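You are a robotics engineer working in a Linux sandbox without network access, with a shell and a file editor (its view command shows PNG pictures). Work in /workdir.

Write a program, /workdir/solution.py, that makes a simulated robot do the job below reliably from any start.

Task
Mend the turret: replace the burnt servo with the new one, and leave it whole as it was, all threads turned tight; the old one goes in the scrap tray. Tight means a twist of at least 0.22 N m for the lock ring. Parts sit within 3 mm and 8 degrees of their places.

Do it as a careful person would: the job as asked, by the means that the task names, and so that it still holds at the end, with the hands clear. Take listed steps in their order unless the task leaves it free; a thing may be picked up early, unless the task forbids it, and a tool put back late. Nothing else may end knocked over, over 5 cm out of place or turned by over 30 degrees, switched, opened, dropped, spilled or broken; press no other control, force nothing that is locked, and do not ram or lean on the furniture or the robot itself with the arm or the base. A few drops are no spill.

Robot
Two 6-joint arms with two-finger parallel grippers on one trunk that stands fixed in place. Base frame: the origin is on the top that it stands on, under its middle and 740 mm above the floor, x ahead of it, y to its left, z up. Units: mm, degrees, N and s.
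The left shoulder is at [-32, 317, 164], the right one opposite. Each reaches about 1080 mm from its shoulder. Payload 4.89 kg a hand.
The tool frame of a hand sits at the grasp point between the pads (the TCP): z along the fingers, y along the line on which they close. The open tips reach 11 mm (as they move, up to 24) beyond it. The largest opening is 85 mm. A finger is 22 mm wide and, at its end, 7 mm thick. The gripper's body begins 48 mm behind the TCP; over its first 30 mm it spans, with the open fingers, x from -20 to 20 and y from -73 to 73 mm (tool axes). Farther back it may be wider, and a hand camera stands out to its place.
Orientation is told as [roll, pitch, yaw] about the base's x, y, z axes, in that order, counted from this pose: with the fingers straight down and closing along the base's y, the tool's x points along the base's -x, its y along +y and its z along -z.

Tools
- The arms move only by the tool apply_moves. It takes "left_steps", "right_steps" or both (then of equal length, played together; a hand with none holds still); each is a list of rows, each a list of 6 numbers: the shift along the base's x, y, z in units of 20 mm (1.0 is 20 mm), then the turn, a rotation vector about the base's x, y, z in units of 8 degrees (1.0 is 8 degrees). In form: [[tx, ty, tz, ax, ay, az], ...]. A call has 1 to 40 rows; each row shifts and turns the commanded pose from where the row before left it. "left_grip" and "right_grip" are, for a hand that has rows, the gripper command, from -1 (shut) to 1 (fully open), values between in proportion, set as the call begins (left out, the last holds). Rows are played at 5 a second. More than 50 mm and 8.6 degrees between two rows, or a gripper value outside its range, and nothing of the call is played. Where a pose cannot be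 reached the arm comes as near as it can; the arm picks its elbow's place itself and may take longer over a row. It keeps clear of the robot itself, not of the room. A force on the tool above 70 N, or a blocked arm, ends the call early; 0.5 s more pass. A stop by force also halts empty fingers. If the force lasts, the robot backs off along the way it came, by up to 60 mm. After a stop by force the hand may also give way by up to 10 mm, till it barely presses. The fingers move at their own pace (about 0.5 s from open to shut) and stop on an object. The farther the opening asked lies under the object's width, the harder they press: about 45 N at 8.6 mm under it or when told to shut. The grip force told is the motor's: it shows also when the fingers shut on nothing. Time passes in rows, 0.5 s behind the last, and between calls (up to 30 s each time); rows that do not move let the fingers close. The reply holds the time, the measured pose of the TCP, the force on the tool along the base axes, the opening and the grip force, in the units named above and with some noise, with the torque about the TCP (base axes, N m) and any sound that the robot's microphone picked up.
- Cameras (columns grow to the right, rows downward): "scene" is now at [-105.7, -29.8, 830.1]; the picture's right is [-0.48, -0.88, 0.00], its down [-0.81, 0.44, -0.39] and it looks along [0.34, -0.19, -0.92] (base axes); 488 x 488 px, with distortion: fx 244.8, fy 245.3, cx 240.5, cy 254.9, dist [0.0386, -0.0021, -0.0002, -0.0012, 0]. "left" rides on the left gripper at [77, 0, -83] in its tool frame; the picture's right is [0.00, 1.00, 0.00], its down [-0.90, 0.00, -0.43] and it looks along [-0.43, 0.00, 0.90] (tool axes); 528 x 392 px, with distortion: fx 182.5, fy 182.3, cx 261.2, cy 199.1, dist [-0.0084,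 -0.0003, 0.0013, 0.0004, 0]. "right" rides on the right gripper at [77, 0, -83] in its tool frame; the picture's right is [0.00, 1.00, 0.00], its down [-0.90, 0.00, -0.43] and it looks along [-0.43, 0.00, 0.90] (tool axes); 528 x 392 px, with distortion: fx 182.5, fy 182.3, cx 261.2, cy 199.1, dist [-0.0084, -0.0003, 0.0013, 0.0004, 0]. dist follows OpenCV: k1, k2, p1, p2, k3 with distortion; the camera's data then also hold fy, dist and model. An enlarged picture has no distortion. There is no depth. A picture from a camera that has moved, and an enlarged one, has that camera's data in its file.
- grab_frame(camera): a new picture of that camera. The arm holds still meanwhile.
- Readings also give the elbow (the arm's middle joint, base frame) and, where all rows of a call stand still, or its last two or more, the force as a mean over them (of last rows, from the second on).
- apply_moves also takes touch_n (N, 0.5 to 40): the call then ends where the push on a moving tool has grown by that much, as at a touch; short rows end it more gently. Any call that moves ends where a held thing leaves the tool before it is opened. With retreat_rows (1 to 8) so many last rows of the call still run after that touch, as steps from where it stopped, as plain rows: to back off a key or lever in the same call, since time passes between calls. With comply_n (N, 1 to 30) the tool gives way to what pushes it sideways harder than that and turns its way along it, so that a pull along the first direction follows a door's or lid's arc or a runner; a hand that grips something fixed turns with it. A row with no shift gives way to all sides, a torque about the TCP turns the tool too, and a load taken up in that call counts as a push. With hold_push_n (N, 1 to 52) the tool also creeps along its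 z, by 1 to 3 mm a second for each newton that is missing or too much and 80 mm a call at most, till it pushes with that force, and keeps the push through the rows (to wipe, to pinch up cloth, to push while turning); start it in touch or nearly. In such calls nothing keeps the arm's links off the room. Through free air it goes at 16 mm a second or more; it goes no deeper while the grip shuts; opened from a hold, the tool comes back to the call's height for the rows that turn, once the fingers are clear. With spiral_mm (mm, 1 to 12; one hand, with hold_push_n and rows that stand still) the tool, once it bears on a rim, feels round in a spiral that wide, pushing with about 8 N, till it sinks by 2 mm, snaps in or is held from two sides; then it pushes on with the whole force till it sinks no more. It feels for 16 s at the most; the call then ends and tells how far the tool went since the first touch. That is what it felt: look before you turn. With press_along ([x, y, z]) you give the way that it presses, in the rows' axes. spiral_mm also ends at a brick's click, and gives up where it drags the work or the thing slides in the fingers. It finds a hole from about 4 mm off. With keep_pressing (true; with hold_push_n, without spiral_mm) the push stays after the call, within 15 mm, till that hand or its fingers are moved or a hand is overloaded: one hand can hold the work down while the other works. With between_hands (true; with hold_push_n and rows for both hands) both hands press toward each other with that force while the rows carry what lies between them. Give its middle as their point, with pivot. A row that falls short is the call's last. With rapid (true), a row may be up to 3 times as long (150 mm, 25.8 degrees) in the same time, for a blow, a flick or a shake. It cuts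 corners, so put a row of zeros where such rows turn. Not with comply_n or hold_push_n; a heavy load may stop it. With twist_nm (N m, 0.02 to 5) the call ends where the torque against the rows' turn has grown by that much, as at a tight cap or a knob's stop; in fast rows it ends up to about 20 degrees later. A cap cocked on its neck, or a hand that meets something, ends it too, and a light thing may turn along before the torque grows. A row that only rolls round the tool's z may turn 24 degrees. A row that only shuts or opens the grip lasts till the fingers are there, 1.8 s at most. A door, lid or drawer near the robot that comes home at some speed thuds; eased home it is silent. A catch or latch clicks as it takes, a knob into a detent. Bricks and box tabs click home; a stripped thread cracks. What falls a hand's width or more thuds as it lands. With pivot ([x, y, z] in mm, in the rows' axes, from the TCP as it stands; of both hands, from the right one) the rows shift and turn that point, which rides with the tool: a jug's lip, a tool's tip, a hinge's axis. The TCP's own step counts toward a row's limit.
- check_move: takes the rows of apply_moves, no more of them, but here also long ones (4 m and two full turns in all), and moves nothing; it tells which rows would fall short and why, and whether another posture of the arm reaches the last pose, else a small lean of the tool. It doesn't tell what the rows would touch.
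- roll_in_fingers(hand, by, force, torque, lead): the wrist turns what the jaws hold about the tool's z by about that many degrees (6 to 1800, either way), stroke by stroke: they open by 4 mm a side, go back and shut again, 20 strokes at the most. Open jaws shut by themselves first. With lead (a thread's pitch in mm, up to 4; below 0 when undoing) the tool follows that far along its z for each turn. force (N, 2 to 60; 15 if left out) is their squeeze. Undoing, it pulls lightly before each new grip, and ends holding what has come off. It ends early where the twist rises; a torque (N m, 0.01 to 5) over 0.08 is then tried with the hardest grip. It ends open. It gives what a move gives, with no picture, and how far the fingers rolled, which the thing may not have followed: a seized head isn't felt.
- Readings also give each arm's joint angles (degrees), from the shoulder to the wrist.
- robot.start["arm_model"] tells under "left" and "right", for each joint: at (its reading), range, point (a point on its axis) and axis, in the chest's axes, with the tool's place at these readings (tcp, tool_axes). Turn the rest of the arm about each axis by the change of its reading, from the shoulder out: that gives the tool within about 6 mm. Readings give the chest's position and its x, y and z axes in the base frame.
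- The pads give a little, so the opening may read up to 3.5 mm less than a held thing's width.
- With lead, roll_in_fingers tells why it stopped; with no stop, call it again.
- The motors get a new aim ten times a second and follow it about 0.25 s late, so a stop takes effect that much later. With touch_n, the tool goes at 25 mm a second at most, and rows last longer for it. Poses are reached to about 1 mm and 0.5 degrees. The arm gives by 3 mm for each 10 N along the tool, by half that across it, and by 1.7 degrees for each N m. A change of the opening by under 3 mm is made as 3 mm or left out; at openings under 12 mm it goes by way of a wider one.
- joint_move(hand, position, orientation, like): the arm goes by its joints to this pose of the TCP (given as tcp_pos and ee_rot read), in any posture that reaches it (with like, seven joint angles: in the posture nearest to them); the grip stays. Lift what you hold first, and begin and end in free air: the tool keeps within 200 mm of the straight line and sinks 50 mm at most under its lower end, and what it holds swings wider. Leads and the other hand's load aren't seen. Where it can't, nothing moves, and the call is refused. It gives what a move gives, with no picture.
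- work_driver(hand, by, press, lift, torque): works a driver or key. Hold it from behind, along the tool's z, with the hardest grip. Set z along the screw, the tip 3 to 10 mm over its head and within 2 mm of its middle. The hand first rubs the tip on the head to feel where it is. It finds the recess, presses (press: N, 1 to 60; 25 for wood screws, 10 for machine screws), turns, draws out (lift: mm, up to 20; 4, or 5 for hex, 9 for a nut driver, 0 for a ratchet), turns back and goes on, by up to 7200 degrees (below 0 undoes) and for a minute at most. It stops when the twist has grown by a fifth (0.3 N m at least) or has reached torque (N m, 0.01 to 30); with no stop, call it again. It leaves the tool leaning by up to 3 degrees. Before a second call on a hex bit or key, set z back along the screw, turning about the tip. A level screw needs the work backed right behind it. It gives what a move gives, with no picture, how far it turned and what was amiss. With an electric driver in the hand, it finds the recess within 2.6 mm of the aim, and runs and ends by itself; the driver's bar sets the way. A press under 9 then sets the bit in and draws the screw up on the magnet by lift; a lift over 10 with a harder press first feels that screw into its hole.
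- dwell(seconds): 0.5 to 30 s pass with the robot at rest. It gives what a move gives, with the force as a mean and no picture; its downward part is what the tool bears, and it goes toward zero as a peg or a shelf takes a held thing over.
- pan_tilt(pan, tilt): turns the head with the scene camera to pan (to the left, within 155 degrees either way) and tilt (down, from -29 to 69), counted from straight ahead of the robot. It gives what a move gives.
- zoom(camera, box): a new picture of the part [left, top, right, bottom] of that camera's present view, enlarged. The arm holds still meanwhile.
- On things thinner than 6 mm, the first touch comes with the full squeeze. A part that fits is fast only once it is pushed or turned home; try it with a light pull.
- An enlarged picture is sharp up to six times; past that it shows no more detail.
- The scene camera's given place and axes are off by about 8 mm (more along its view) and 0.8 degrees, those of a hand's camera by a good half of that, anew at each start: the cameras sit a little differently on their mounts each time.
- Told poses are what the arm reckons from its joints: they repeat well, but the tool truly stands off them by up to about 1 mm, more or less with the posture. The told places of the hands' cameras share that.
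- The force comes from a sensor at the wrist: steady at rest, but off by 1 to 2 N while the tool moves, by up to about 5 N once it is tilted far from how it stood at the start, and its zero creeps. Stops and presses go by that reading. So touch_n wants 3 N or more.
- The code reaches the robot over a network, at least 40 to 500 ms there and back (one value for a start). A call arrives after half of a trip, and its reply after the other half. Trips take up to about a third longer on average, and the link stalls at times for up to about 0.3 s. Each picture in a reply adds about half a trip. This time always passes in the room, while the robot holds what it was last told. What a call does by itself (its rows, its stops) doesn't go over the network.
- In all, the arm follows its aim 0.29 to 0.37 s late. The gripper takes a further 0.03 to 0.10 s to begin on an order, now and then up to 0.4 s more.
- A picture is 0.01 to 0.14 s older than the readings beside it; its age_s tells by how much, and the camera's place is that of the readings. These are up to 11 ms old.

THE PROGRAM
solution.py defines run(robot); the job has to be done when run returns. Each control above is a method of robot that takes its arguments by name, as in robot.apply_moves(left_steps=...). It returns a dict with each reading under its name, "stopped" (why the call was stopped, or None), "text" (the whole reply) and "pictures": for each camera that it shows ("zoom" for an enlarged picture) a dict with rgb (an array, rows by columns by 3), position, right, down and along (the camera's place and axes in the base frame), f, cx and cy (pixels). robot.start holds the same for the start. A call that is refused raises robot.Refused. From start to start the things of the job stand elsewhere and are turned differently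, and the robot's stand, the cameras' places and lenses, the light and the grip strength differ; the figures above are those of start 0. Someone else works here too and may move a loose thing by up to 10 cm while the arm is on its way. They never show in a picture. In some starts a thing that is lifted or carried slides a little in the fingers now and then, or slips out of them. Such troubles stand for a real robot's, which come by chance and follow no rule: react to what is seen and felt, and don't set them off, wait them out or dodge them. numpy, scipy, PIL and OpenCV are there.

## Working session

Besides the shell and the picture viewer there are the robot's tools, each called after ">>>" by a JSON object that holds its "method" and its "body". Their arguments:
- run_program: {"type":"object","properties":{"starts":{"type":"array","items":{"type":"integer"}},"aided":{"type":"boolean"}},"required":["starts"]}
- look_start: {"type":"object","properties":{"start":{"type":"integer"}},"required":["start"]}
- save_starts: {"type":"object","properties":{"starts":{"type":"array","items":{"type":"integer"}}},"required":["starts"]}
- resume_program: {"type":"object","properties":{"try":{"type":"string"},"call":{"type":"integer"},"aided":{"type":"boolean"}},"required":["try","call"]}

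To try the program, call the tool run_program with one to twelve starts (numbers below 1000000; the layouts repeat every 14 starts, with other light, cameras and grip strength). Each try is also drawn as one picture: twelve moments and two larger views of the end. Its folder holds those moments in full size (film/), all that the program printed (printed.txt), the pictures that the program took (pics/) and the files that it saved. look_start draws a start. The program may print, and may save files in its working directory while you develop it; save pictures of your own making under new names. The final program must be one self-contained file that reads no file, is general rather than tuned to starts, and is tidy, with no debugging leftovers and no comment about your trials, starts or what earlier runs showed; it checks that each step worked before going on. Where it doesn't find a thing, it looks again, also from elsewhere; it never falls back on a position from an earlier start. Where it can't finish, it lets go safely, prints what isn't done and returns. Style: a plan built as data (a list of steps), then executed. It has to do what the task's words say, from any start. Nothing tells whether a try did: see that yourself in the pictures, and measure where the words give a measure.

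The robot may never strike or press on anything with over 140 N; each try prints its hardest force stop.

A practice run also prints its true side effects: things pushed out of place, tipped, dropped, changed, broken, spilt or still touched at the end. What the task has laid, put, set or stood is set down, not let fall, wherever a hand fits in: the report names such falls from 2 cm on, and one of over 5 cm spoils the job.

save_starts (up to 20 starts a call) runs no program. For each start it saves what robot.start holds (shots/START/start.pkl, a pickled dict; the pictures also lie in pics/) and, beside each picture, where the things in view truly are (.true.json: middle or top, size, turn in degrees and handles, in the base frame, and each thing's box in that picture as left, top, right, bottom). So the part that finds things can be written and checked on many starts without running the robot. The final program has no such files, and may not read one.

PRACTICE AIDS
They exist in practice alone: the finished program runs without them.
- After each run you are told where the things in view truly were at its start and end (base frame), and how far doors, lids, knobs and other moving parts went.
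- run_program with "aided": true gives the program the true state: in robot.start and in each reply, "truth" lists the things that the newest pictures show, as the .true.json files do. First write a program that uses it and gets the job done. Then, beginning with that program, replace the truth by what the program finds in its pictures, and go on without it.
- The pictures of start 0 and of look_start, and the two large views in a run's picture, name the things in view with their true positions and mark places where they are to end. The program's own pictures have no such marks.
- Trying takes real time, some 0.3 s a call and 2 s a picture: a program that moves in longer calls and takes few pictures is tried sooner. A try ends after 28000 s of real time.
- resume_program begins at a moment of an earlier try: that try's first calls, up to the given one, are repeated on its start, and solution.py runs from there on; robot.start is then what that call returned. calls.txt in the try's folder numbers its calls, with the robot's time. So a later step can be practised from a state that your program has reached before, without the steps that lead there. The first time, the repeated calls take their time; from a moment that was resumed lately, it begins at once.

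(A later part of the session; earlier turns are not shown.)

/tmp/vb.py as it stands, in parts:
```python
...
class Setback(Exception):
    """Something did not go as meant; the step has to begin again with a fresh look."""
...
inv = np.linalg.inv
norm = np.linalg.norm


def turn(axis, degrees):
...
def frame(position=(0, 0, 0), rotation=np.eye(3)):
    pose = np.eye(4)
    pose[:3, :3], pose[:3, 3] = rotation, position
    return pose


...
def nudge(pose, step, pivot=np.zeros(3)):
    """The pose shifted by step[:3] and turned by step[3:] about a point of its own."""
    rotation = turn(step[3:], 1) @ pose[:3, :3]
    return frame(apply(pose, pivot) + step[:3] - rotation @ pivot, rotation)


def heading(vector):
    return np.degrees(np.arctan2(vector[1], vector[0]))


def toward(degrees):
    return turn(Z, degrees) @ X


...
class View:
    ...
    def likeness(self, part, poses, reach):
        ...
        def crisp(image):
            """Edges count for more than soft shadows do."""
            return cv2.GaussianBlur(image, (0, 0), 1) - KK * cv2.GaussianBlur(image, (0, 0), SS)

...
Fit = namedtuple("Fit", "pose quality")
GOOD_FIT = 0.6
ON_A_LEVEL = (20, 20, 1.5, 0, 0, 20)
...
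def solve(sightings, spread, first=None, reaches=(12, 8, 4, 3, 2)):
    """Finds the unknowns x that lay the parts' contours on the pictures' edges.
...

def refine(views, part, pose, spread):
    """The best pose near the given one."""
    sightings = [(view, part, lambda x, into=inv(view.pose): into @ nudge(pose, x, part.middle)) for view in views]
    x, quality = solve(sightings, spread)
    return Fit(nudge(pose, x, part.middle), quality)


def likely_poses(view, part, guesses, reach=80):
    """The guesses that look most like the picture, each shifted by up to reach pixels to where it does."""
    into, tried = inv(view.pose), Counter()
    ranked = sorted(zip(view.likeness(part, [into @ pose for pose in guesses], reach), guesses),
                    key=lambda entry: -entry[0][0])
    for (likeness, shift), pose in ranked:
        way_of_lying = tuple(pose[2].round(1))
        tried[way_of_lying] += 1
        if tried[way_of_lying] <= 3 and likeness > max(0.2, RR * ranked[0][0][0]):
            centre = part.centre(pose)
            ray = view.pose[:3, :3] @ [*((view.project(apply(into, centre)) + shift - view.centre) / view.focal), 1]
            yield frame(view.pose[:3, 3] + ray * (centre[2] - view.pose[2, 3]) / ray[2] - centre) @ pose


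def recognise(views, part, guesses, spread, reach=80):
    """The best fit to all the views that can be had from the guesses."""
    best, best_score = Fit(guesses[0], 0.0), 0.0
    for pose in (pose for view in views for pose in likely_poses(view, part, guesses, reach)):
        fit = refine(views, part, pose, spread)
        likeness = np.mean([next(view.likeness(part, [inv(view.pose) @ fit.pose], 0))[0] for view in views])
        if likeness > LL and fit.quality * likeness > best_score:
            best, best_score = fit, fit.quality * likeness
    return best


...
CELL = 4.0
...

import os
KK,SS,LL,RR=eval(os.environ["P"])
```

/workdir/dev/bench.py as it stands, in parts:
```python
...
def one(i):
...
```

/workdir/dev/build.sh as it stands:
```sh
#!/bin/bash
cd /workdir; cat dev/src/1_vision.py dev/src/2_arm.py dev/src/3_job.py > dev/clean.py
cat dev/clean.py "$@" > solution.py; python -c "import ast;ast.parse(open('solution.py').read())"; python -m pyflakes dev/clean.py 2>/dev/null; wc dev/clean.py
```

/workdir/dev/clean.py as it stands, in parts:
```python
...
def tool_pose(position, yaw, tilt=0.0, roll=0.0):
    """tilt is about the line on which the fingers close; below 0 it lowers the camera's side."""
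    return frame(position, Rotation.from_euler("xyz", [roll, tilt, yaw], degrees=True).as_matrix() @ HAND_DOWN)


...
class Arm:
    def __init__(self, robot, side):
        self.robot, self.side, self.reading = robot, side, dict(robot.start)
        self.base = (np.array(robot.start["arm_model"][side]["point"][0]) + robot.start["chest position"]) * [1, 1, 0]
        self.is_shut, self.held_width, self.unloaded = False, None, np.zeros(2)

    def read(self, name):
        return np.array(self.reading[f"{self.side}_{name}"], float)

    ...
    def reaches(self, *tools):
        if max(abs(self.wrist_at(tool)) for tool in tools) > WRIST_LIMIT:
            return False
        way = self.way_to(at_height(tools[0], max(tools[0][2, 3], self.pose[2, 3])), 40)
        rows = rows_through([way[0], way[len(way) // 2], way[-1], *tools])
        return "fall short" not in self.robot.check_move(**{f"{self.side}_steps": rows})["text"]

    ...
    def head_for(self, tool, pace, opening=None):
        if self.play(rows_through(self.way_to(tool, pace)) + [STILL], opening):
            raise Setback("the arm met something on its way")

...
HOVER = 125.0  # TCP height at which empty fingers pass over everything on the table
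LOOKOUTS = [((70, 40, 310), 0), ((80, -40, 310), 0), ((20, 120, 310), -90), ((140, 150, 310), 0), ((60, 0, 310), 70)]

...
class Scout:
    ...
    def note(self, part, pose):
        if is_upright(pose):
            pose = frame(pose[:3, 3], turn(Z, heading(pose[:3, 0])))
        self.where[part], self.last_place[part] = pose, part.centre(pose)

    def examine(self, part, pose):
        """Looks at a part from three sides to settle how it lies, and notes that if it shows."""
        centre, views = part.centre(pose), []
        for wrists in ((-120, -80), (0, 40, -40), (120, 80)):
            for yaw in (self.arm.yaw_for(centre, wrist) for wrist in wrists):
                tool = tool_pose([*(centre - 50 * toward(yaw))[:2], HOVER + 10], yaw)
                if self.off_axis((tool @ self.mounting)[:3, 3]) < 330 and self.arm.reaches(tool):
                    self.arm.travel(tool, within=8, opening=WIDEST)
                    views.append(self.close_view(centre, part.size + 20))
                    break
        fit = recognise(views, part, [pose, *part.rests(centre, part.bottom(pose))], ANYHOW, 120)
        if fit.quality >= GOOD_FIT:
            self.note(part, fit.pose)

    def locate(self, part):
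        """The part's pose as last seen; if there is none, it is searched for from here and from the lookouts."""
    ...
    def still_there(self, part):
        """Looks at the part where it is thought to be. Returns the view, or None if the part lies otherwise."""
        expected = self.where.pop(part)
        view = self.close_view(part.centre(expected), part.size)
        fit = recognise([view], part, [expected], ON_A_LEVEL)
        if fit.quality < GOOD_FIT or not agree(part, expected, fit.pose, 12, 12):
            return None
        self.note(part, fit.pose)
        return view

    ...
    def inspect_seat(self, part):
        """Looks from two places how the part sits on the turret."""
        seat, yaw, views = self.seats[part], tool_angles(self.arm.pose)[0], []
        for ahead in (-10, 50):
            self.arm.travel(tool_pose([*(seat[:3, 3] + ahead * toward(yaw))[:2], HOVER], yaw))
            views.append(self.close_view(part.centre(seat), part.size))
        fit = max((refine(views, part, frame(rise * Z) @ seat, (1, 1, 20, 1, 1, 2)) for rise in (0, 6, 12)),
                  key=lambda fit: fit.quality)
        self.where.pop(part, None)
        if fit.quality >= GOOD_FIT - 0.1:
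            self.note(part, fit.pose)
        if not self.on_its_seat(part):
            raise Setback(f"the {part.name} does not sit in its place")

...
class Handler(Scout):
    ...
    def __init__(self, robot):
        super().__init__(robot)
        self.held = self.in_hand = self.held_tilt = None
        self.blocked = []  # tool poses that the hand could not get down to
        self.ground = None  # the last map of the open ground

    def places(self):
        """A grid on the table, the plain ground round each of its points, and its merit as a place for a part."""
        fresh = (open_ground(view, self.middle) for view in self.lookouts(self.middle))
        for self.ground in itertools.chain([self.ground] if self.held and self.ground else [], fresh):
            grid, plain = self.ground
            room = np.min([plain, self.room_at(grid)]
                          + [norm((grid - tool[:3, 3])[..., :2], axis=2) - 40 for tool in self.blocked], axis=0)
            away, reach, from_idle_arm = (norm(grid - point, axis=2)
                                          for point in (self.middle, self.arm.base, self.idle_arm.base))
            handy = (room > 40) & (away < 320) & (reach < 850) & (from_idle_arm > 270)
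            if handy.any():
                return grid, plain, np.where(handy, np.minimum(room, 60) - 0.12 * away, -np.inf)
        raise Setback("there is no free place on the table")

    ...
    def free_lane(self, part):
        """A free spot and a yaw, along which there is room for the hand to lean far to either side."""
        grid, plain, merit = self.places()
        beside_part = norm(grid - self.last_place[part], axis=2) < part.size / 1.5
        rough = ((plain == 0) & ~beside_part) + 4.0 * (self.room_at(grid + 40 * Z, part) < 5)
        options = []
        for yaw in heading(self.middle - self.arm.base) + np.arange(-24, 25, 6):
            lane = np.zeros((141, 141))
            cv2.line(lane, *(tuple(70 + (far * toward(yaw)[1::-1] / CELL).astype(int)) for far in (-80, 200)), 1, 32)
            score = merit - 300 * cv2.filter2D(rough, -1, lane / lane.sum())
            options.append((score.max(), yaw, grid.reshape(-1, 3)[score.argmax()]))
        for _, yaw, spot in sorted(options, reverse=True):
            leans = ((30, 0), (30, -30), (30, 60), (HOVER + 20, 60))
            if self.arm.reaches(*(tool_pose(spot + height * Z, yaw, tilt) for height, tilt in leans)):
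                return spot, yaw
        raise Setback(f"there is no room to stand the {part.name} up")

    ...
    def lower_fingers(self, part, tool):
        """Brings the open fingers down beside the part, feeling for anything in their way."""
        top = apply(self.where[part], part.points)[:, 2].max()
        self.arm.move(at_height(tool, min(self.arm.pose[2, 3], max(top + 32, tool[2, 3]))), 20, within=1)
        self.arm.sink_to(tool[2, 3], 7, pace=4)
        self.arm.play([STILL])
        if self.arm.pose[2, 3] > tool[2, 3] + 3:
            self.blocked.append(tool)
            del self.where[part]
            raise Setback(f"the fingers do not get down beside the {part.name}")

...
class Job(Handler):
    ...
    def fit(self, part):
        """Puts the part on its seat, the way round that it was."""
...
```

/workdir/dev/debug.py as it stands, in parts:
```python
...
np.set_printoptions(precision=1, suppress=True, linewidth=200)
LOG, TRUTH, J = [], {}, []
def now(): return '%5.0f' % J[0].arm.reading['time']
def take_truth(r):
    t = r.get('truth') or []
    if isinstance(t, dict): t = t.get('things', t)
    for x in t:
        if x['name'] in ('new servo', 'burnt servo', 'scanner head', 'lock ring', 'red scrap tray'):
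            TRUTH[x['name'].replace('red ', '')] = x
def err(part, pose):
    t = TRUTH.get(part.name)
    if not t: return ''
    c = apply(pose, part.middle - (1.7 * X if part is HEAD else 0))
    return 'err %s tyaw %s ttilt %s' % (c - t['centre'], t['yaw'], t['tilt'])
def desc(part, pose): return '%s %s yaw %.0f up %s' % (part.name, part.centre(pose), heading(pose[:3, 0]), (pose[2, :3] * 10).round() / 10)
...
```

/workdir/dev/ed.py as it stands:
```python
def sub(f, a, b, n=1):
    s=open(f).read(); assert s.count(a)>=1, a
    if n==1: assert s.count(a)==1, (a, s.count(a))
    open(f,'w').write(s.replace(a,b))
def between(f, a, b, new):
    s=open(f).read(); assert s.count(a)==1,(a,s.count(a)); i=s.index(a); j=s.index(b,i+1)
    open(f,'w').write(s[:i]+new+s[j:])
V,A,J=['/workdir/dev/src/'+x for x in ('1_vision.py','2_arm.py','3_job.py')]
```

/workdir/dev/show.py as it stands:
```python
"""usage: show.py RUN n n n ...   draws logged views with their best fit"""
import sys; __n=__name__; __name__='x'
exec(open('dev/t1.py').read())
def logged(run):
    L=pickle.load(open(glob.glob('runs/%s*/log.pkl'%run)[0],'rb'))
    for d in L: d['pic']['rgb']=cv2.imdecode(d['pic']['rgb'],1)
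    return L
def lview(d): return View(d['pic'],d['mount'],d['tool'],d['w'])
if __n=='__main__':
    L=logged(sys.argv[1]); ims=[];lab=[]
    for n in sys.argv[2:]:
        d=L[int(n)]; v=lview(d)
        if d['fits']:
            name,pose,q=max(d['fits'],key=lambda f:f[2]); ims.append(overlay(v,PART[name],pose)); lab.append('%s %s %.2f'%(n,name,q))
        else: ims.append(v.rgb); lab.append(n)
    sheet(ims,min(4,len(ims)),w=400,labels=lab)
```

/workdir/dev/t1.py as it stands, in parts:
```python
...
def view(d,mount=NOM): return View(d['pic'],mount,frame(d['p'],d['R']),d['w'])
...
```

```bash
cd /workdir && python dev/show.py 024_start11 23 24 25 26 && cp /tmp/m.png /tmp/m1.png && python dev/show.py 024_start2 56 59 66 67 && python -c "
import cv2,numpy as np
cv2.imwrite('/tmp/m.png',np.vstack([cv2.imread('/tmp/m1.png'),cv2.imread('/tmp/m.png')]))"; grep -n "#2[2-6]" runs/024_start11/printed.txt | cut -c1-200; grep -n DROP runs/024_start11/printed.txt
```

```text
18:   87   sight #23 q[0.73] scanner head [ 348.4 -255.9   67.1] yaw 180 up [ 0. -1.  0.] err [-6.9  2.1 48.1] tyaw -90.0 ttilt 0
19:   95   sight #25 q[0.66, 0.91] scanner head [ 361.1 -260.5   13.7] yaw -1 up [ 0.1 -0.   1. ] err [ 2.4 -2.5 -5.5] tyaw -90.0 ttilt 0
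16:   82 !! DROP scanner head 4 of 7 tcp [ 414.1 -255.   113.4] -> [357.0, -258.0, 19.0] yaw -90.0 tilt 0
31:  250 !! DROP lock ring 6 of 10 tcp [ 400.1 -255.   105. ] -> [350.0, -255.0, 13.0] yaw -105.0 tilt 8
41:  323 !! DROP burnt servo 2 of 11 tcp [ 271.4 -182.6  111.6] -> [297.0, -165.0, 9.0] yaw 63.0 tilt 91Traceback (most recent call last):
  File "/workdir/dev/show.py", line 12, in <module>
    d=L[int(n)]; v=lview(d)
      ~^^^^^^^^
IndexError: list index out of range
```

View /tmp/m.png

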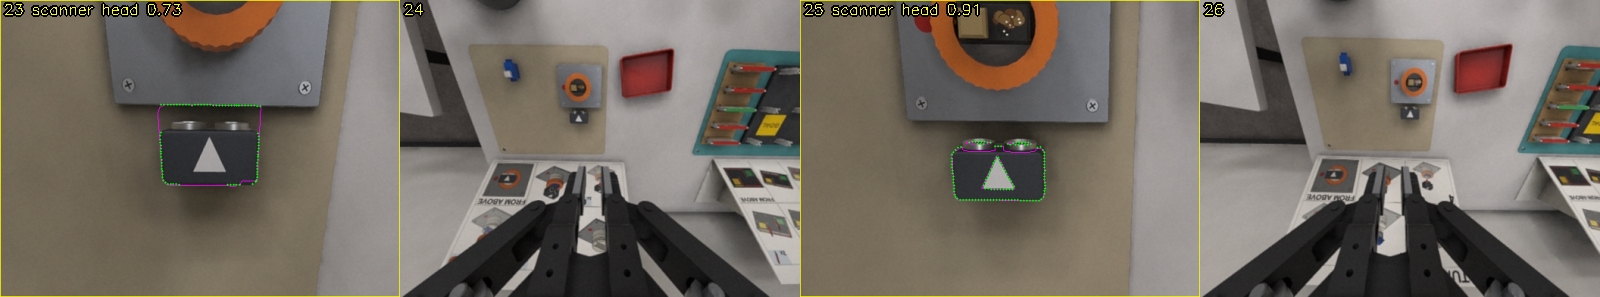

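```bash
cd /workdir && python - <<'EOF'
exec(open('dev/ed.py').read())
V='/tmp/vb.py'
between(V,'def refine(','def likely_poses','''def refine(views, part, pose, spread, slack=0.0):
    """The best pose near the given one. slack is how far each camera may well stand beside its told place."""
    def in_camera(index):
        into = inv(views[index].pose)
        return lambda x: frame([*x[6:].reshape(-1, 2)[index], 0]) @ into @ nudge(pose, x[:6], part.middle)

    sightings = [(view, part, in_camera(index)) for index, view in enumerate(views)]
    x, quality = solve(sightings, [*spread] + [slack] * 2 * len(views))
    return Fit(nudge(pose, x[:6], part.middle), quality)


''')
between(V,'        fit = refine(views, part, pose, spread)\n','    return best','''        fit = refine(views, part, pose, spread, slack=0.3 * (len(views) - 1))
        likeness = np.mean([next(view.likeness(part, [inv(view.pose) @ fit.pose], 8))[0] for view in views])
        if likeness > LL and fit.quality * likeness ** EE > best_score:
            best, best_score = fit, fit.quality * likeness ** EE
''')
sub(V,'KK,SS,LL,RR=','KK,SS,LL,RR,EE=')
EOF
python dev/bench.py dev/src/1_vision.py multi | tail -2; for p in "0.85,5,0.4,0.75,2"; do echo $p; P=$p python dev/bench.py /tmp/vb.py multi; P=$p python dev/bench.py /tmp/vb.py single 1; done
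```

```text
[(('burnt servo', 'right'), 1), (('burnt servo', 'weak'), 5), (('lock ring', 'right'), 7), (('new servo', 'right'), 9), (('new servo', 'weak'), 1), (('scanner head', 'right'), 7), (('scanner head', 'weak'), 6)]
Counter({'right': 24, 'weak': 12}) mean time 4.7
0.85,5,0.4,0.75,2
right 025_start0 14 new servo q 0.81 tilt 1 true 0 err 0.7  1.6s
right 025_start0 30 scanner head q 0.78 tilt 89 true 90 err 0.9  6.1s
right 025_start0 38 lock ring q 0.89 tilt 177 true 178 err 0.4  1.5s
right 025_start0 44 lock ring q 0.87 tilt 180 true 177 err 1.9  1.6s
right 025_start10 28 scanner head q 0.75 tilt 180 true 180 err 3.3  6.2s
right 025_start10 41 new servo q 0.83 tilt 109 true 108 err 1.6  3.9s
right 025_start10 46 new servo q 0.85 tilt 90 true 90 err 1.6  1.3s
right 025_start10 65 scanner head q 0.76 tilt 179 true 180 err 3.0  5.8s
right 025_start10 70 scanner head q 0.90 tilt 90 true 90 err 3.2  2.7s
right 025_start11 30 scanner head q 0.78 tilt 1 true 0 err 1.4  4.1s
right 025_start11 39 scanner head q 0.79 tilt 1 true 0 err 1.4  2.9s
right 025_start11 48 scanner head q 0.78 tilt 1 true 0 err 1.5  3.8s
right 025_start11 57 scanner head q 0.78 tilt 1 true 0 err 1.4  2.7s
right 025_start11 72 scanner head q 0.75 tilt 1 true 0 err 1.6  4.2s
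right 025_start11 84 lock ring q 0.88 tilt 8 true 7 err 0.8  2.2s
right 025_start11 90 lock ring q 0.95 tilt 0 true 0 err 0.9  1.5s
right 025_start11 97 burnt servo q 0.86 tilt 150 true 150 err 1.4  2.8s
right 025_start11 104 burnt servo q 0.78 tilt 91 true 91 err 1.0  2.0s
right 025_start11 111 burnt servo q 0.77 tilt 91 true 91 err 0.9  3.2s
right 025_start11 118 burnt servo q 0.86 tilt 92 true 92 err 1.1  1.7s
weak 025_start11 124 burnt servo q 0.60 tilt 91 true 90 err 1.4  4.1s
right 025_start11 131 burnt servo q 0.61 tilt 91 true 90 err 1.4  5.5s
right 025_start11 140 new servo q 0.80 tilt 109 true 109 err 1.2  2.8s
right 025_start11 145 new servo q 0.77 tilt 151 true 149 err 2.1  1.7s
right 025_start11 152 new servo q 0.87 tilt 150 true 149 err 2.0  1.7s
right 025_start11 157 new servo q 0.91 tilt 149 true 149 err 1.2  1.6s
right 025_start11 161 new servo q 0.91 tilt 68 true 69 err 1.1  1.5s
right 025_start11 186 scanner head q 0.75 tilt 0 true 0 err 1.7  2.6s
right 025_start12 15 new servo q 0.82 tilt 0 true 0 err 1.4  2.4s
right 025_start12 31 scanner head q 0.81 tilt 89 true 90 err 1.0  4.1s
right 025_start12 39 lock ring q 0.93 tilt 3 true 2 err 1.0  2.4s
right 025_start12 50 new servo q 0.84 tilt 0 true 0 err 1.5  2.0s
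right 025_start12 64 lock ring q 0.93 tilt 9 true 8 err 1.5  2.4s
right 025_start12 70 lock ring q 0.92 tilt 0 true 0 err 1.8  2.3s
right 025_start12 85 scanner head q 0.86 tilt 90 true 90 err 2.6  4.9s
right 025_start12 91 scanner head q 0.82 tilt 90 true 90 err 2.6  4.7s
[(('burnt servo', 'right'), 5), (('burnt servo', 'weak'), 1), (('lock ring', 'right'), 7), (('new servo', 'right'), 10), (('scanner head', 'right'), 13)]
Counter({'right': 35, 'weak': 1}) mean time 3.0
WRONG 024_start11 23 scanner head q 0.96 tilt 176 true 0 err 6.3  4.1s
none 024_start2 23 scanner head q 0.51 tilt 57 true 90 err 29.4  2.7s
WRONG 024_start2 56 lock ring q 0.81 tilt 0 true 180 err 0.6  0.5s
WRONG 024_start2 57 lock ring q 0.78 tilt 0 true 180 err 0.6  0.4s
WRONG 024_start2 59 lock ring q 0.81 tilt 0 true 180 err 0.7  0.5s
WRONG 024_start2 65 lock ring q 0.81 tilt 0 true 180 err 0.9  0.4s
WRONG 024_start2 66 lock ring q 0.78 tilt 0 true 180 err 0.6  0.5s
WRONG 025_start10 43 new servo q 0.82 tilt 90 true 108 err 1.4  1.6s
WRONG 025_start11 135 new servo q 0.83 tilt 70 true 109 err 2.6  0.6s
[(('burnt servo', 'right'), 55), (('lock ring', 'WRONG'), 5), (('lock ring', 'right'), 98), (('new servo', 'WRONG'), 2), (('new servo', 'right'), 94), (('scanner head', 'WRONG'), 1), (('scanner head', 'none'), 1), (('scanner head', 'right'), 77)]
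Counter({'right': 324, 'WRONG': 8, 'none': 1}) mean time 0.9
```

```bash
cd /workdir && cp /tmp/vb.py dev/src/1_vision.py && python - <<'EOF'
exec(open('dev/ed.py').read())
sub(V,'\nimport os\nKK,SS,LL,RR,EE=eval(os.environ["P"])\n','')
sub(V,'KK * cv2.GaussianBlur(image, (0, 0), SS)','0.85 * cv2.GaussianBlur(image, (0, 0), 5)')
sub(V,'likeness > LL and','likeness > 0.4 and')
sub(V,'** EE','** 2',0)
sub(V,'RR *','0.75 *')
sub(V,'''norm = np.linalg.norm
''','''norm = np.linalg.norm
HALF_TURN = np.diag([-1.0, -1.0, 1.0, 1.0])
''')
sub(A,'''        self.is_shut, self.held_width, self.unloaded = False, None, np.zeros(2)
''','''        self.is_shut, self.held_width, self.unloaded = False, None, np.zeros(2)
        self.blocked = []  # tool poses on the way to which the arm met something
''')
sub(A,'''            raise Setback("the arm met something on its way")''','''            self.blocked.append(tool)
            raise Setback("the arm met something on its way")''')
sub(J,'''        self.blocked = []  # tool poses that the hand could not get down to
''','')
sub(J,'self.blocked','self.arm.blocked',0)
sub(J,'recognise([view], part, [expected], ON_A_LEVEL)','recognise([view], part, [expected, expected @ HALF_TURN], ON_A_LEVEL)')
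sub(J,'''        fit = max((refine(views, part, frame(rise * Z) @ seat, (1, 1, 20, 1, 1, 2)) for rise in (0, 6, 12)),
                  key=lambda fit: fit.quality)
''','''        guesses = [frame(rise * Z) @ pose for pose in (seat, seat @ HALF_TURN) for rise in (0, 6, 12)]
        fit = max((refine(views, part, pose, (1, 1, 20, 1, 1, 2)) for pose in guesses), key=lambda fit: fit.quality)
''')
between(J,'        options = []\n        for yaw in heading(self.middle - self.arm.base)','        for _, yaw, spot in sorted','''        options, outward = [], heading(self.middle - self.arm.base)
        for yaw in outward + np.arange(-30, 31, 6):
            wrist = 180 * toward(yaw) + 130 * toward(outward + 90)
            course = np.array([-80 * toward(yaw), 200 * toward(yaw), wrist])[:, 1::-1] / CELL + 80
            lane = cv2.polylines(np.zeros((161, 161)), [course.astype(np.int32)], False, 1, 32)
            score = merit - 400 * cv2.filter2D(rough, -1, lane / lane.sum())
            score[norm(grid + wrist - self.middle, axis=2) > WORK_RADIUS + 40] = -np.inf
            options.append((score.max(), yaw, grid.reshape(-1, 3)[score.argmax()]))
''')
sub(J,'''        for _, yaw, spot in sorted(options, reverse=True):''','''        for score, yaw, spot in sorted(options, reverse=True):''')
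sub(J,'''            if self.arm.reaches(*(tool_pose(spot + height * Z, yaw, tilt) for height, tilt in leans)):''','''            tools = [tool_pose(spot + height * Z, yaw, tilt) for height, tilt in leans]
            if score > -np.inf and self.arm.reaches(*tools):''')
sub(J,'[:3, 3]) < 330 and','[:3, 3]) < WORK_RADIUS and')
sub(J,'(away < 320)','(away < WORK_RADIUS)')
sub(J,'''LOOKOUTS = ''','''WORK_RADIUS = 325.0  # how far from the turret the hand works while it is low
LOOKOUTS = ''')
EOF
python - <<'EOF'
s=open('/workdir/dev/debug.py').read()
s=s.replace("""            TRUTH[x['name'].replace('red ', '')] = x
""","""            TRUTH[x['name'].replace('red ', '')] = x
        elif 'centre' in x and x['name'] == 'leaflet':
            key = x['centre'][1] > 0
            if key in OTHER and norm(np.subtract(OTHER[key], x['centre'])) > 1.5: print(now(), '!! LEAFLET', OTHER[key], x['centre'], J[0].arm.read('tcp_pos'), J[0].arm.read('ee_rot'))
            OTHER[key] = x['centre']
""").replace("LOG, TRUTH, J = [], {}, []","LOG, TRUTH, J, OTHER = [], {}, [], {}")
open('/workdir/dev/debug.py','w').write(s)
EOF
dev/build.sh dev/debug.py dev/faults.py; grep -n "" runs/025_start11/calls.txt | wc -l; cut -c1-200 runs/025_start10/printed.txt | sed -n 8,75p
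```

```text
 1350  7721 65602 dev/clean.py
774
   48   sight #14 q[0.97] new servo [ 355.7 -415.7   22.4] yaw 10 up [0. 0. 1.] err [-0.3  0.3 -1.6] tyaw 10.0 ttilt 0
   48   EXAM [14] #14 q[0.97] new servo [ 355.7 -415.7   22.4] yaw 10 up [0. 0. 1.] err [-0.3  0.3 -1.6] tyaw 10.0 ttilt 0
   48 == find the scrap tray
   48   sight #16 q[0.71] scrap tray [ 232.1 -134.    17.3] yaw 54 up [0. 0. 1.] err [-2.9 -7.   4.3] tyaw -126.0 ttilt 0
   55   sight #18 q[0.94] scrap tray [ 233.2 -129.7   13.4] yaw 54 up [0. 0. 1.] err [-1.8 -2.7  0.4] tyaw -126.0 ttilt 0
   55 == take the head off
   57   spot [ 358.6 -305.1    0. ]
   63   still #20 q[0.74] scanner head [ 235.1 -313.2   74.3] yaw 0 up [0. 0. 1.] err [ 0.4 -0.2 -0.7] tyaw -90.0 ttilt 0
   73  PICK #21 q[0.82, 0.88] scanner head [0.3 0. ] w 47.9 err [-0.7 -0.4  0. ] tyaw -90.0 ttilt 0
   80 !! DROP scanner head 3 of 7 tcp [ 341.5 -306.3  113.8] -> [354.0, -304.0, 19.0] yaw -85.0 tilt 180
take the head off: the part slipped out of the fingers
   85   sight #23 q[1.0] scanner head [ 351.7 -304.5   17.4] yaw -175 up [ 0.  0. -1.] err [-0.6 -0.3 -1.6] tyaw -85.0 ttilt 180
   91   sight #25 q[0.86] scanner head [ 352.  -304.3   17.4] yaw -175 up [ 0.  0. -1.] err [-0.3 -0.1 -1.6] tyaw -85.0 ttilt 180
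  110   EXAM [26, 27, 28] #28 q[0.66] scanner head [ 351.8 -304.6   16.8] yaw -175 up [-0.  0. -1.] err [-0.5 -0.5 -2.2] tyaw -85.0 ttilt 180
  110 == unscrew the lock ring
  123   spot [ 370.6 -169.1    0. ]
  148   stroke False wrist 140.0 z 59.1 pull 7.7 twist -0.05 F [-0.1 -1.3 -6.8] [235.0, -305.0, 44.0]
  170   stroke False wrist 140.1 z 61.8 pull 6.5 twist -0.04 F [ 0.7 -1.6 -6.6] [235.0, -305.0, 46.0]
  191   stroke False wrist 140.2 z 63.8 pull 5.6 twist -0.04 F [ 0.6 -2.3 -5.7] [235.0, -305.0, 48.0]
  211   stroke False wrist 140.2 z 67.1 pull 1.1 twist 0.00 F [-0.6 -1.2 -0.7] [234.0, -306.0, 53.0]
  230   still #30 q[0.93] lock ring [ 370.3 -169.3    7.1] yaw -154 up [0. 0. 1.] err [-0.7 -0.3  0.1] tyaw -125.0 ttilt 0
  230 == put the burnt servo in the scrap tray
  242  PICK #30 q[0.93] burnt servo [-89.7   0. ] w 16.0 err [-0.4 -0.1  0.5] tyaw -90.0 ttilt 0
  247   still #31 q[0.84] scrap tray [ 234.1 -126.8   11.1] yaw 54 up [0. 0. 1.] err [-0.9  0.2 -1.9] tyaw -126.0 ttilt 0
  258   still #32 q[0.97] burnt servo [ 233.7 -130.4   24.9] yaw -35 up [0. 0. 1.] err [-0.3 -0.4 -1.1] tyaw -36.0 ttilt 0
  258 == put the new servo in
  263   still #33 q[0.97] new servo [ 355.6 -416.    22.4] yaw 10 up [0. 0. 1.] err [-0.4  0.  -1.6] tyaw 10.0 ttilt 0
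  274  PICK #34 q[0.78, 0.81] new servo [9.8 0. ] w 16.0 err [-0.6  0.  -0.2] tyaw 10.0 ttilt 0
  284 !! DROP new servo 11 of 13 tcp [ 234.5 -305.3  111.5] -> [291.0, -320.0, 15.0] yaw -81.0 tilt 108
put the new servo in: the part slipped out of the fingers
  288   sight #36 q[0.51, 0.92] new servo [ 291.1 -320.1   13.1] yaw -81 up [-0.1 -0.9 -0.3] err [ 0.1 -0.1 -1.9] tyaw -81.0 ttilt 108
  298   sight #38 q[0.58, 0.91] new servo [ 291.5 -321.3    9.5] yaw -81 up [-0.1 -0.9 -0.3] err [ 0.5 -1.3 -5.5] tyaw -81.0 ttilt 108
  319   EXAM [39, 40, 41] #41 q[0.66] new servo [ 290.5 -320.5   13.6] yaw -81 up [-0.1 -0.9 -0.3] err [-0.5 -0.5 -1.4] tyaw -81.0 ttilt 108
  326   lane (array([134.6, -49.1,   0. ]), np.float64(-88.4640544375624))
  336   still #43 q[0.9] new servo [ 291.3 -319.9   13.4] yaw -81 up [-0.1 -0.9 -0.3] err [ 0.3  0.1 -1.6] tyaw -81.0 ttilt 108
  346  PICK #44 q[0.81, 0.76] new servo [-171.4    0. ] w 46.4 err [ 0.5 -0.3 -0.6] tyaw -81.0 ttilt 108
  378   EXAM [45, 46] #46 q[0.74] new servo [134.9 -49.8   6.4] yaw 3 up [-0.2 -1.   0. ] err [-0.1  0.2 -1.6] tyaw 2.0 ttilt 90
  386   still #47 q[0.62] new servo [134.9 -50.1   7.1] yaw -2 up [-0.2 -1.   0. ] err [-0.1 -0.1 -0.9] tyaw 2.0 ttilt 90
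  398  PICK #48 q[0.82, 0.71] new servo [-87.1 -29.6] w 46.0 err [ 0.2  0.  -0.2] tyaw 2.0 ttilt 90
  413   still #49 q[0.83] new servo [134.6 -49.3  21.7] yaw 1 up [0. 0. 1.] err [ 0.6  0.7 -0.3] tyaw 1.0 ttilt 0
  420   still #50 q[0.96] new servo [134.  -50.7  20.9] yaw 2 up [0. 0. 1.] err [ 0.  -0.7 -1.1] tyaw 1.0 ttilt 0
  431  PICK #51 q[0.73, 0.88] new servo [1.5 0. ] w 16.0 err [-0.   0.3 -0.6] tyaw 1.0 ttilt 0
  438   inhand #52 q[0.76, 0.76, 0.68] [ 0.5  0.  26.6] err [-0.3 -0.7  0.1] tyaw -89.0 ttilt 0
  451   inserted gap -0.8 [-0.2 -1.7  1. ] [235.0, -305.0, 44.0]
  458  SEATED #54 q[0.84, 0.84, 0.83] [-0.3  0.   0.3] err [-0.7 -0.1  0.8] tyaw -90.0 ttilt 0
  458 == screw the lock ring on tight
  465   still #55 q[0.99] lock ring [ 370.6 -169.6    7.7] yaw -154 up [0. 0. 1.] err [-0.4 -0.6  0.7] tyaw -125.0 ttilt 0
  475  PICK #56 q[0.92, 0.95] lock ring [0. 0.] w 58.9 err [-0.4  0.1 -0.5] tyaw -125.0 ttilt 0
  481   inhand #57 q[0.97, 0.96, 0.97] [ 0.2  0.2 16. ] err [-0.7 -0.3 -1.2] tyaw -51.0 ttilt 0
  494   inserted gap -0.4 [-0.9 -1.3  1.4] [235.0, -305.0, 50.0]
  502   stroke False wrist -138.5 z 63.7 pull -4.4 twist 0.04 F [-3.4  2.9  4.8] [235.0, -305.0, 48.0]
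  522   stroke False wrist -140.5 z 60.6 pull -4.4 twist 0.04 F [-0.7  0.8  4.1] [235.0, -305.0, 46.0]
  544   stroke False wrist -139.9 z 59.0 pull -5.2 twist 0.06 F [-0.9  0.6  4.9] [235.0, -305.0, 44.0]
  564   stroke True wrist -89.4 z 57.0 pull -1.0 twist -0.24 F [-0.1 -0.8  0.7] [235.0, -305.0, 43.0]
0.24 0.25 0.27 0.27 0.29 0.29 0.28 0.28 0.28 0.43 0.52 
  597  SEATED #59 q[0.79, 0.79, 0.79] [0.1 0.1 0.6] err [-0.3 -0.   0.7] tyaw -50.0 ttilt 0
  597 == put the head back on
  603   lane (array([ 382.6, -169.1,    0. ]), np.float64(-94.4640544375624))
  610   still #61 q[0.8] scanner head [ 352.6 -304.5   16.5] yaw -174 up [-0.  0. -1.] err [ 0.3 -0.4 -2.5] tyaw -85.0 ttilt 180
  620  PICK #62 q[0.82, 0.82] scanner head [5.2 0. ] w 47.9 err [ 0.2 -0.4 -2.1] tyaw -85.0 ttilt 180
  653   EXAM [63, 64, 65] #65 q[0.64] scanner head [ 383.5 -168.4   14.9] yaw -95 up [-0. -0. -1.] err [-0.3  0.3 -2.1] tyaw -6.0 ttilt 180
  671   still #66 q[0.81] scanner head [ 382.7 -169.6   14.7] yaw -95 up [-0. -0. -1.] err [-1.1 -0.9 -2.3] tyaw -6.0 ttilt 180
  683  PICK #67 q[0.67, 0.89] scanner head [-95.4 -30. ] w 47.9 err [ 0.2 -0.1 -1. ] tyaw -5.0 ttilt 180
  716   EXAM [68, 69, 70] #70 q[0.69] scanner head [ 382.8 -170.6   11.9] yaw 43 up [-1. -0.  0.] err [-0.2  0.4 -1.4] tyaw -5.0 ttilt 90
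  730   still #71 q[0.88] scanner head [ 382.6 -171.2   12. ] yaw 43 up [-1. -0.  0.] err [-0.4 -0.2 -1.3] tyaw -5.0 ttilt 90
  740  PICK #72 q[0.77, 0.85] scanner head [-94.3 -29.9] w 47.9 err [-0.2 -0.2 -1.2] tyaw -4.0 ttilt 90
  757   still #73 q[0.77] scanner head [ 383.6 -169.2   16.6] yaw 86 up [0. 0. 1.] err [ 0.5  1.1 -0.4] tyaw -4.0 ttilt 0
  767   spot [ 354.6 -293.1    0. ]
```

```bash
cd /workdir && cut -c1-200 runs/025_start12/printed.txt | sed -n 8,100p
```

```text
   71   EXAM [13, 14, 15] #15 q[0.8] new servo [ 421.  -306.5   23.1] yaw 50 up [0. 0. 1.] err [-0.  -0.5 -0.9] tyaw 50.0 ttilt 0
   71 == find the scrap tray
   71   sight #17 q[0.59, 0.64] scrap tray none at [ 188.4 -161.6   15. ]
   82   sight #19 q[0.99] scrap tray [ 194.3 -160.9   12.8] yaw 109 up [0. 0. 1.] err [-0.7 -1.9 -0.2] tyaw -70.0 ttilt 0
   86   sight #21 q[0.83] scrap tray [ 193.4 -161.    12.6] yaw 110 up [0. 0. 1.] err [-1.6 -2.  -0.4] tyaw -70.0 ttilt 0
   86 == take the head off
   90   spot [ 332.4 -169.6    0. ]
   96   still #23 q[0.74] scanner head [ 284.5 -313.9   74.4] yaw 0 up [0. 0. 1.] err [-0.2 -0.9 -0.6] tyaw -90.0 ttilt 0
  112  PICK #24 q[0.8, 0.9] scanner head [0. 0.] w 48.0 err [-1.3 -1.1  0.2] tyaw -90.0 ttilt 0
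  121 !! DROP scanner head 5 of 8 tcp [ 332.2 -170.4  112.3] -> [287.0, -137.0, 15.0] yaw 162.0 tilt 90
take the head off: the part slipped out of the fingers
  126   sight #26 q[0.82] scanner head [ 285.9 -137.3   15.5] yaw -108 up [1. 0. 0.] err [-1.1 -0.3 -1.2] tyaw 162.0 ttilt 90
  134   sight #28 q[0.69, 0.85] scanner head [ 285.4 -137.7   16.6] yaw -108 up [1. 0. 0.] err [-1.6 -0.7 -0.1] tyaw 162.0 ttilt 90
  156   EXAM [29, 30, 31] #31 q[0.75] scanner head [ 286.2 -137.3   15.2] yaw -127 up [1. 0. 0.] err [-0.7 -0.3 -1.5] tyaw 162.0 ttilt 90
  156 == unscrew the lock ring
  171   spot [ 384.4 -169.6    0. ]
  198   stroke False wrist 140.1 z 59.0 pull 7.3 twist -0.04 F [-0.5 -0.1 -6.9] [285.0, -305.0, 44.0]
  224   stroke False wrist 140.0 z 61.1 pull 6.6 twist -0.02 F [-0.3 -0.4 -6.5] [285.0, -305.0, 46.0]
  247   stroke False wrist 140.0 z 63.4 pull 6.0 twist -0.02 F [-0.4  0.  -6. ] [285.0, -305.0, 48.0]
  271   stroke False wrist 139.9 z 67.8 pull 1.0 twist 0.00 F [ 0.1  0.2 -0.7] [285.0, -306.0, 52.0]
  282 !! DROP lock ring 6 of 10 tcp [ 373.2 -182.7  105.1] -> [347.0, -216.0, 8.0] yaw -100.0 tilt 2
unscrew the lock ring: the part slipped out of the fingers
  288   sight #34 q[0.98] lock ring [ 346.5 -216.5    8.3] yaw 1 up [0. 0. 1.] err [-0.5 -0.5  0.3] tyaw -100.0 ttilt 2
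  295   sight #36 q[0.99] lock ring [ 346.2 -216.2    7.7] yaw -3 up [0. 0. 1.] err [-0.8 -0.2 -0.3] tyaw -100.0 ttilt 2
  314   EXAM [37, 38, 39] #39 q[0.89] lock ring [ 346.5 -216.7    7. ] yaw 1 up [0. 0. 1.] err [-0.5 -0.7 -1. ] tyaw -100.0 ttilt 2
  314 == put the burnt servo in the scrap tray
  334  PICK #39 q[0.89] burnt servo [-90.   0.] w 16.1 err [-0.8 -0.6  0.5] tyaw -90.0 ttilt 0
  340   still #40 q[0.82] scrap tray [ 195.4 -159.1   11.3] yaw 109 up [0. 0. 1.] err [ 0.4 -0.1 -1.7] tyaw -70.0 ttilt 0
  351   still #41 q[0.92] burnt servo [ 192.9 -161.5   24.7] yaw -160 up [0. 0. 1.] err [-1.1 -0.5 -1.3] tyaw -160.0 ttilt 0
  351 == put the new servo in
  357   still #42 q[1.0] new servo [ 421.  -306.1   22.7] yaw 50 up [0. 0. 1.] err [ 0.  -0.1 -1.3] tyaw 50.0 ttilt 0
  368  PICK #43 q[0.94, 0.88] new servo [-130.    0.] w 16.1 err [-0.8 -0.2  0. ] tyaw 50.0 ttilt 1
  378 !! DROP new servo 8 of 28 tcp [ 367.2 -306.3  110.6] -> [383.0, -306.0, 24.0] yaw 114.0 tilt 0
put the new servo in: the part slipped out of the fingers
  384   sight #45 q[0.96] new servo [ 382.1 -306.8   22.6] yaw 115 up [0. 0. 1.] err [-0.9 -0.8 -1.4] tyaw 114.0 ttilt 0
  391   sight #47 q[0.97] new servo [ 381.8 -307.    22.6] yaw 115 up [0. 0. 1.] err [-1.2 -1.  -1.4] tyaw 114.0 ttilt 0
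  411   EXAM [48, 49, 50] #50 q[0.81] new servo [ 382.  -306.7   23.3] yaw 114 up [0. 0. 1.] err [-1.  -0.7 -0.7] tyaw 114.0 ttilt 0
  421   still #51 q[1.0] new servo [ 382.  -306.7   22.9] yaw 114 up [0. 0. 1.] err [-1.  -0.7 -1.1] tyaw 114.0 ttilt 0
  432  PICK #52 q[0.93, 0.88] new servo [-66.1   0. ] w 16.1 err [-0.8 -0.6 -0.7] tyaw 114.0 ttilt 1
  441   inhand #53 q[0.78, 0.79, 0.79] [ 0.1  0.  26.9] err [-0.9 -0.8 -0.1] tyaw -90.0 ttilt 1
  450   inserted gap -0.5 [-0.2  0.   1.6] [285.0, -305.0, 45.0]
  458  SEATED #55 q[0.83, 0.83, 0.81] [0.1 0.  0. ] err [-0.5 -0.6  0.5] tyaw -90.0 ttilt 0
  458 == screw the lock ring on tight
  467   still #56 q[0.93] lock ring [ 346.1 -215.5    8.9] yaw 4 up [0. 0. 1.] err [-0.9  0.5  0.9] tyaw -100.0 ttilt 2
  479  PICK #57 q[0.86, 0.75] lock ring [-60.   0.] w 58.3 err [-1.1  0.3  1.1] tyaw -100.0 ttilt 3
  489 !! DROP lock ring 3 of 18 tcp [ 325.8 -245.3  103.5] -> [340.0, -227.0, 11.0] yaw -88.0 tilt 8
screw the lock ring on tight: the part slipped out of the fingers
  495   sight #59 q[0.77] lock ring [ 339.7 -227.9    8.4] yaw 4 up [0. 0. 1.] err [-0.3 -0.9 -2.6] tyaw -88.0 ttilt 8
  501   sight #61 q[0.87] lock ring [ 338.8 -227.9    8.6] yaw 5 up [0. 0. 1.] err [-1.2 -0.9 -2.4] tyaw -88.0 ttilt 8
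  521   EXAM [62, 63, 64] #64 q[0.93] lock ring [ 339.3 -228.3   10. ] yaw 2 up [-0.  -0.1  1. ] err [-0.7 -1.3 -1. ] tyaw -88.0 ttilt 8
  531   lane (array([ 392.4, -133.6,    0. ]), np.float64(-84.81992672512924))
  539   still #66 q[0.97] lock ring [ 339.4 -227.8   11.1] yaw 1 up [-0.  -0.1  1. ] err [-0.6 -0.8  0.1] tyaw -88.0 ttilt 8
  551  PICK #67 q[0.88, 0.86] lock ring [-106.2    0. ] w 57.7 err [-0.3  0.1  0. ] tyaw -88.0 ttilt 9
  587   EXAM [68, 69, 70] #70 q[0.9] lock ring [ 392.5 -135.3    5.6] yaw 6 up [0. 0. 1.] err [-0.5 -0.3 -1.4] tyaw -90.0 ttilt 0
  597   still #71 q[0.89] lock ring [ 392.2 -135.5    6.5] yaw 6 up [0. 0. 1.] err [-0.8 -0.5 -0.5] tyaw -90.0 ttilt 0
  609  PICK #72 q[0.9, 0.91] lock ring [30.  0.] w 58.9 err [-0.7 -0.4 -0.4] tyaw -90.0 ttilt 0
  616   inhand #73 q[0.72, 0.73, 0.74] [-0.7  0.2 16.5] err [-1.  -0.3 -0.9] tyaw -41.0 ttilt 1
  630   inserted gap -0.6 [-0.4 -0.3  0.6] [285.0, -305.0, 50.0]
  638   stroke False wrist -137.9 z 63.8 pull -5.3 twist 0.05 F [-0.4  3.8  5.6] [285.0, -305.0, 48.0]
  662   stroke False wrist -140.2 z 60.5 pull -4.4 twist 0.05 F [-0.8  0.4  4.3] [285.0, -305.0, 46.0]
  686   stroke False wrist -139.9 z 58.6 pull -4.0 twist 0.02 F [-2.  -2.8  3.7] [285.0, -305.0, 44.0]
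  707   stroke True wrist -90.0 z 57.2 pull -1.4 twist -0.03 F [-1.1  0.   1.1] [285.0, -305.0, 43.0]
0.03 0.02 0.03 0.03 0.26 0.26 0.25 0.24 0.30 0.25 0.25 0.27 0.37 0.33 0.24 0.22 0.13 0.11 0.12 0.41 0.68 
  764  SEATED #75 q[0.74, 0.73, 0.74] [-0.1  0.1 -0.1] err [-0.7 -0.6 -0. ] tyaw -42.0 ttilt 0
  764 == put the head back on
  772   lane (array([ 384.4, -149.6,    0. ]), np.float64(-78.81992672512924))
  782   still #77 q[0.67] scanner head [ 286.2 -137.5   14.5] yaw -127 up [1. 0. 0.] err [-0.8 -0.5 -2.2] tyaw 162.0 ttilt 90
  793  PICK #78 q[0.66, 0.65] scanner head [72.2  0. ] w 48.0 err [-0.3 -1.  -0.6] tyaw 162.0 ttilt 90
  802 !! DROP scanner head 3 of 5 tcp [ 384.7 -149.8   91.7] -> [301.0, -141.0, 24.0] yaw 81.0 tilt 90
put the head back on: the part slipped out of the fingers
  808   sight #80 q[0.82] scanner head [ 298.4 -141.2   23.6] yaw 174 up [0. 1. 0.] err [-0.9 -0.4 -0.4] tyaw 81.0 ttilt 90
  818   sight #82 q[0.85] scanner head [ 298.2 -141.6   24.8] yaw 174 up [0. 1. 0.] err [-1.1 -0.8  0.8] tyaw 81.0 ttilt 90
  838   EXAM [83, 84, 85] #85 q[0.79] scanner head [ 298.8 -141.    23. ] yaw 174 up [-0.  1.  0.] err [-0.5 -0.1 -1. ] tyaw 81.0 ttilt 90
  854   lane (array([ 392.4, -109.6,    0. ]), np.float64(-78.81992672512924))
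  864   still #87 q[0.86] scanner head [ 298.8 -141.1   23.3] yaw 173 up [-0.  1.  0.] err [-0.5 -0.3 -0.7] tyaw 81.0 ttilt 90
  876  PICK #88 q[0.84, 0.85] scanner head [84.4  0. ] w 28.8 err [-0.7 -0.4  0.2] tyaw 167.0 ttilt 90
  914   EXAM [89, 90, 91] #91 q[0.68] scanner head [ 392.4 -110.1   22.5] yaw -169 up [-0.  1.  0.] err [ 0.1 -0.8 -1.4] tyaw 118.0 ttilt 90
  932   still #92 q[0.96] scanner head [ 392.6 -111.    21.7] yaw -168 up [-0.  1.  0.] err [ 0.3 -1.7 -2.2] tyaw 118.0 ttilt 90
  948  PICK #93 q[0.9, 0.98] scanner head [-78.6 -29.9] w 28.8 err [-0.3 -0.3 -0.3] tyaw -163.0 ttilt 90
  964   still #94 q[0.85] scanner head [ 392.9 -109.9   17.5] yaw -169 up [0. 0. 1.] err [-0.4  0.4  0.5] tyaw 101.0 ttilt 0
  972   still #95 q[0.76] scanner head [ 392.7 -110.8   16.2] yaw -169 up [0. 0. 1.] err [-0.6 -0.5 -0.8] tyaw 101.0 ttilt 0
  986  PICK #96 q[0.78, 0.89] scanner head [11.1  0. ] w 48.0 err [-0.4 -0.2  0.1] tyaw 101.0 ttilt 0
  997   inhand #97 q[0.99, 0.99, 0.99] [ 0.5  0.  13.4] err [-1.2 -0.6  0.6] tyaw -90.0 ttilt 0
 1005   inserted gap 0.1 [-0.4  0.   0.5] [284.0, -313.0, 75.0]
 1013  SEATED #99 q[0.89, 0.89, 0.89] [-1.3  0.  -0.5] err [-2.4 -0.5 -0.5] tyaw -90.0 ttilt 0
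 1013 == see that the burnt servo still lies in the tray
 1022   still #100 q[0.99] scrap tray [ 193.7 -160.    11. ] yaw 110 up [0. 0. 1.] err [-1.3 -1.  -2. ] tyaw -70.0 ttilt 0
 1022   still #101 q[0.9] burnt servo [ 193.6 -161.3   23.7] yaw -160 up [0. 0. 1.] err [-0.4 -0.3 -2.3] tyaw -160.0 ttilt 0
 1022 == draw the hand back
The turret is mended.
real 1151  1026
```

```bash
cd /workdir && python - <<'EOF'
exec(open('dev/ed.py').read())
sub(J,'''        if fit.quality >= GOOD_FIT:
            self.note(part, fit.pose)

    def locate''','''        if fit.quality >= GOOD_FIT and len(views) > 1:
            self.note(part, fit.pose)

    def locate''')
EOF
dev/build.sh dev/debug.py dev/faults.py
```

```text
 1350  7725 65621 dev/clean.py
```

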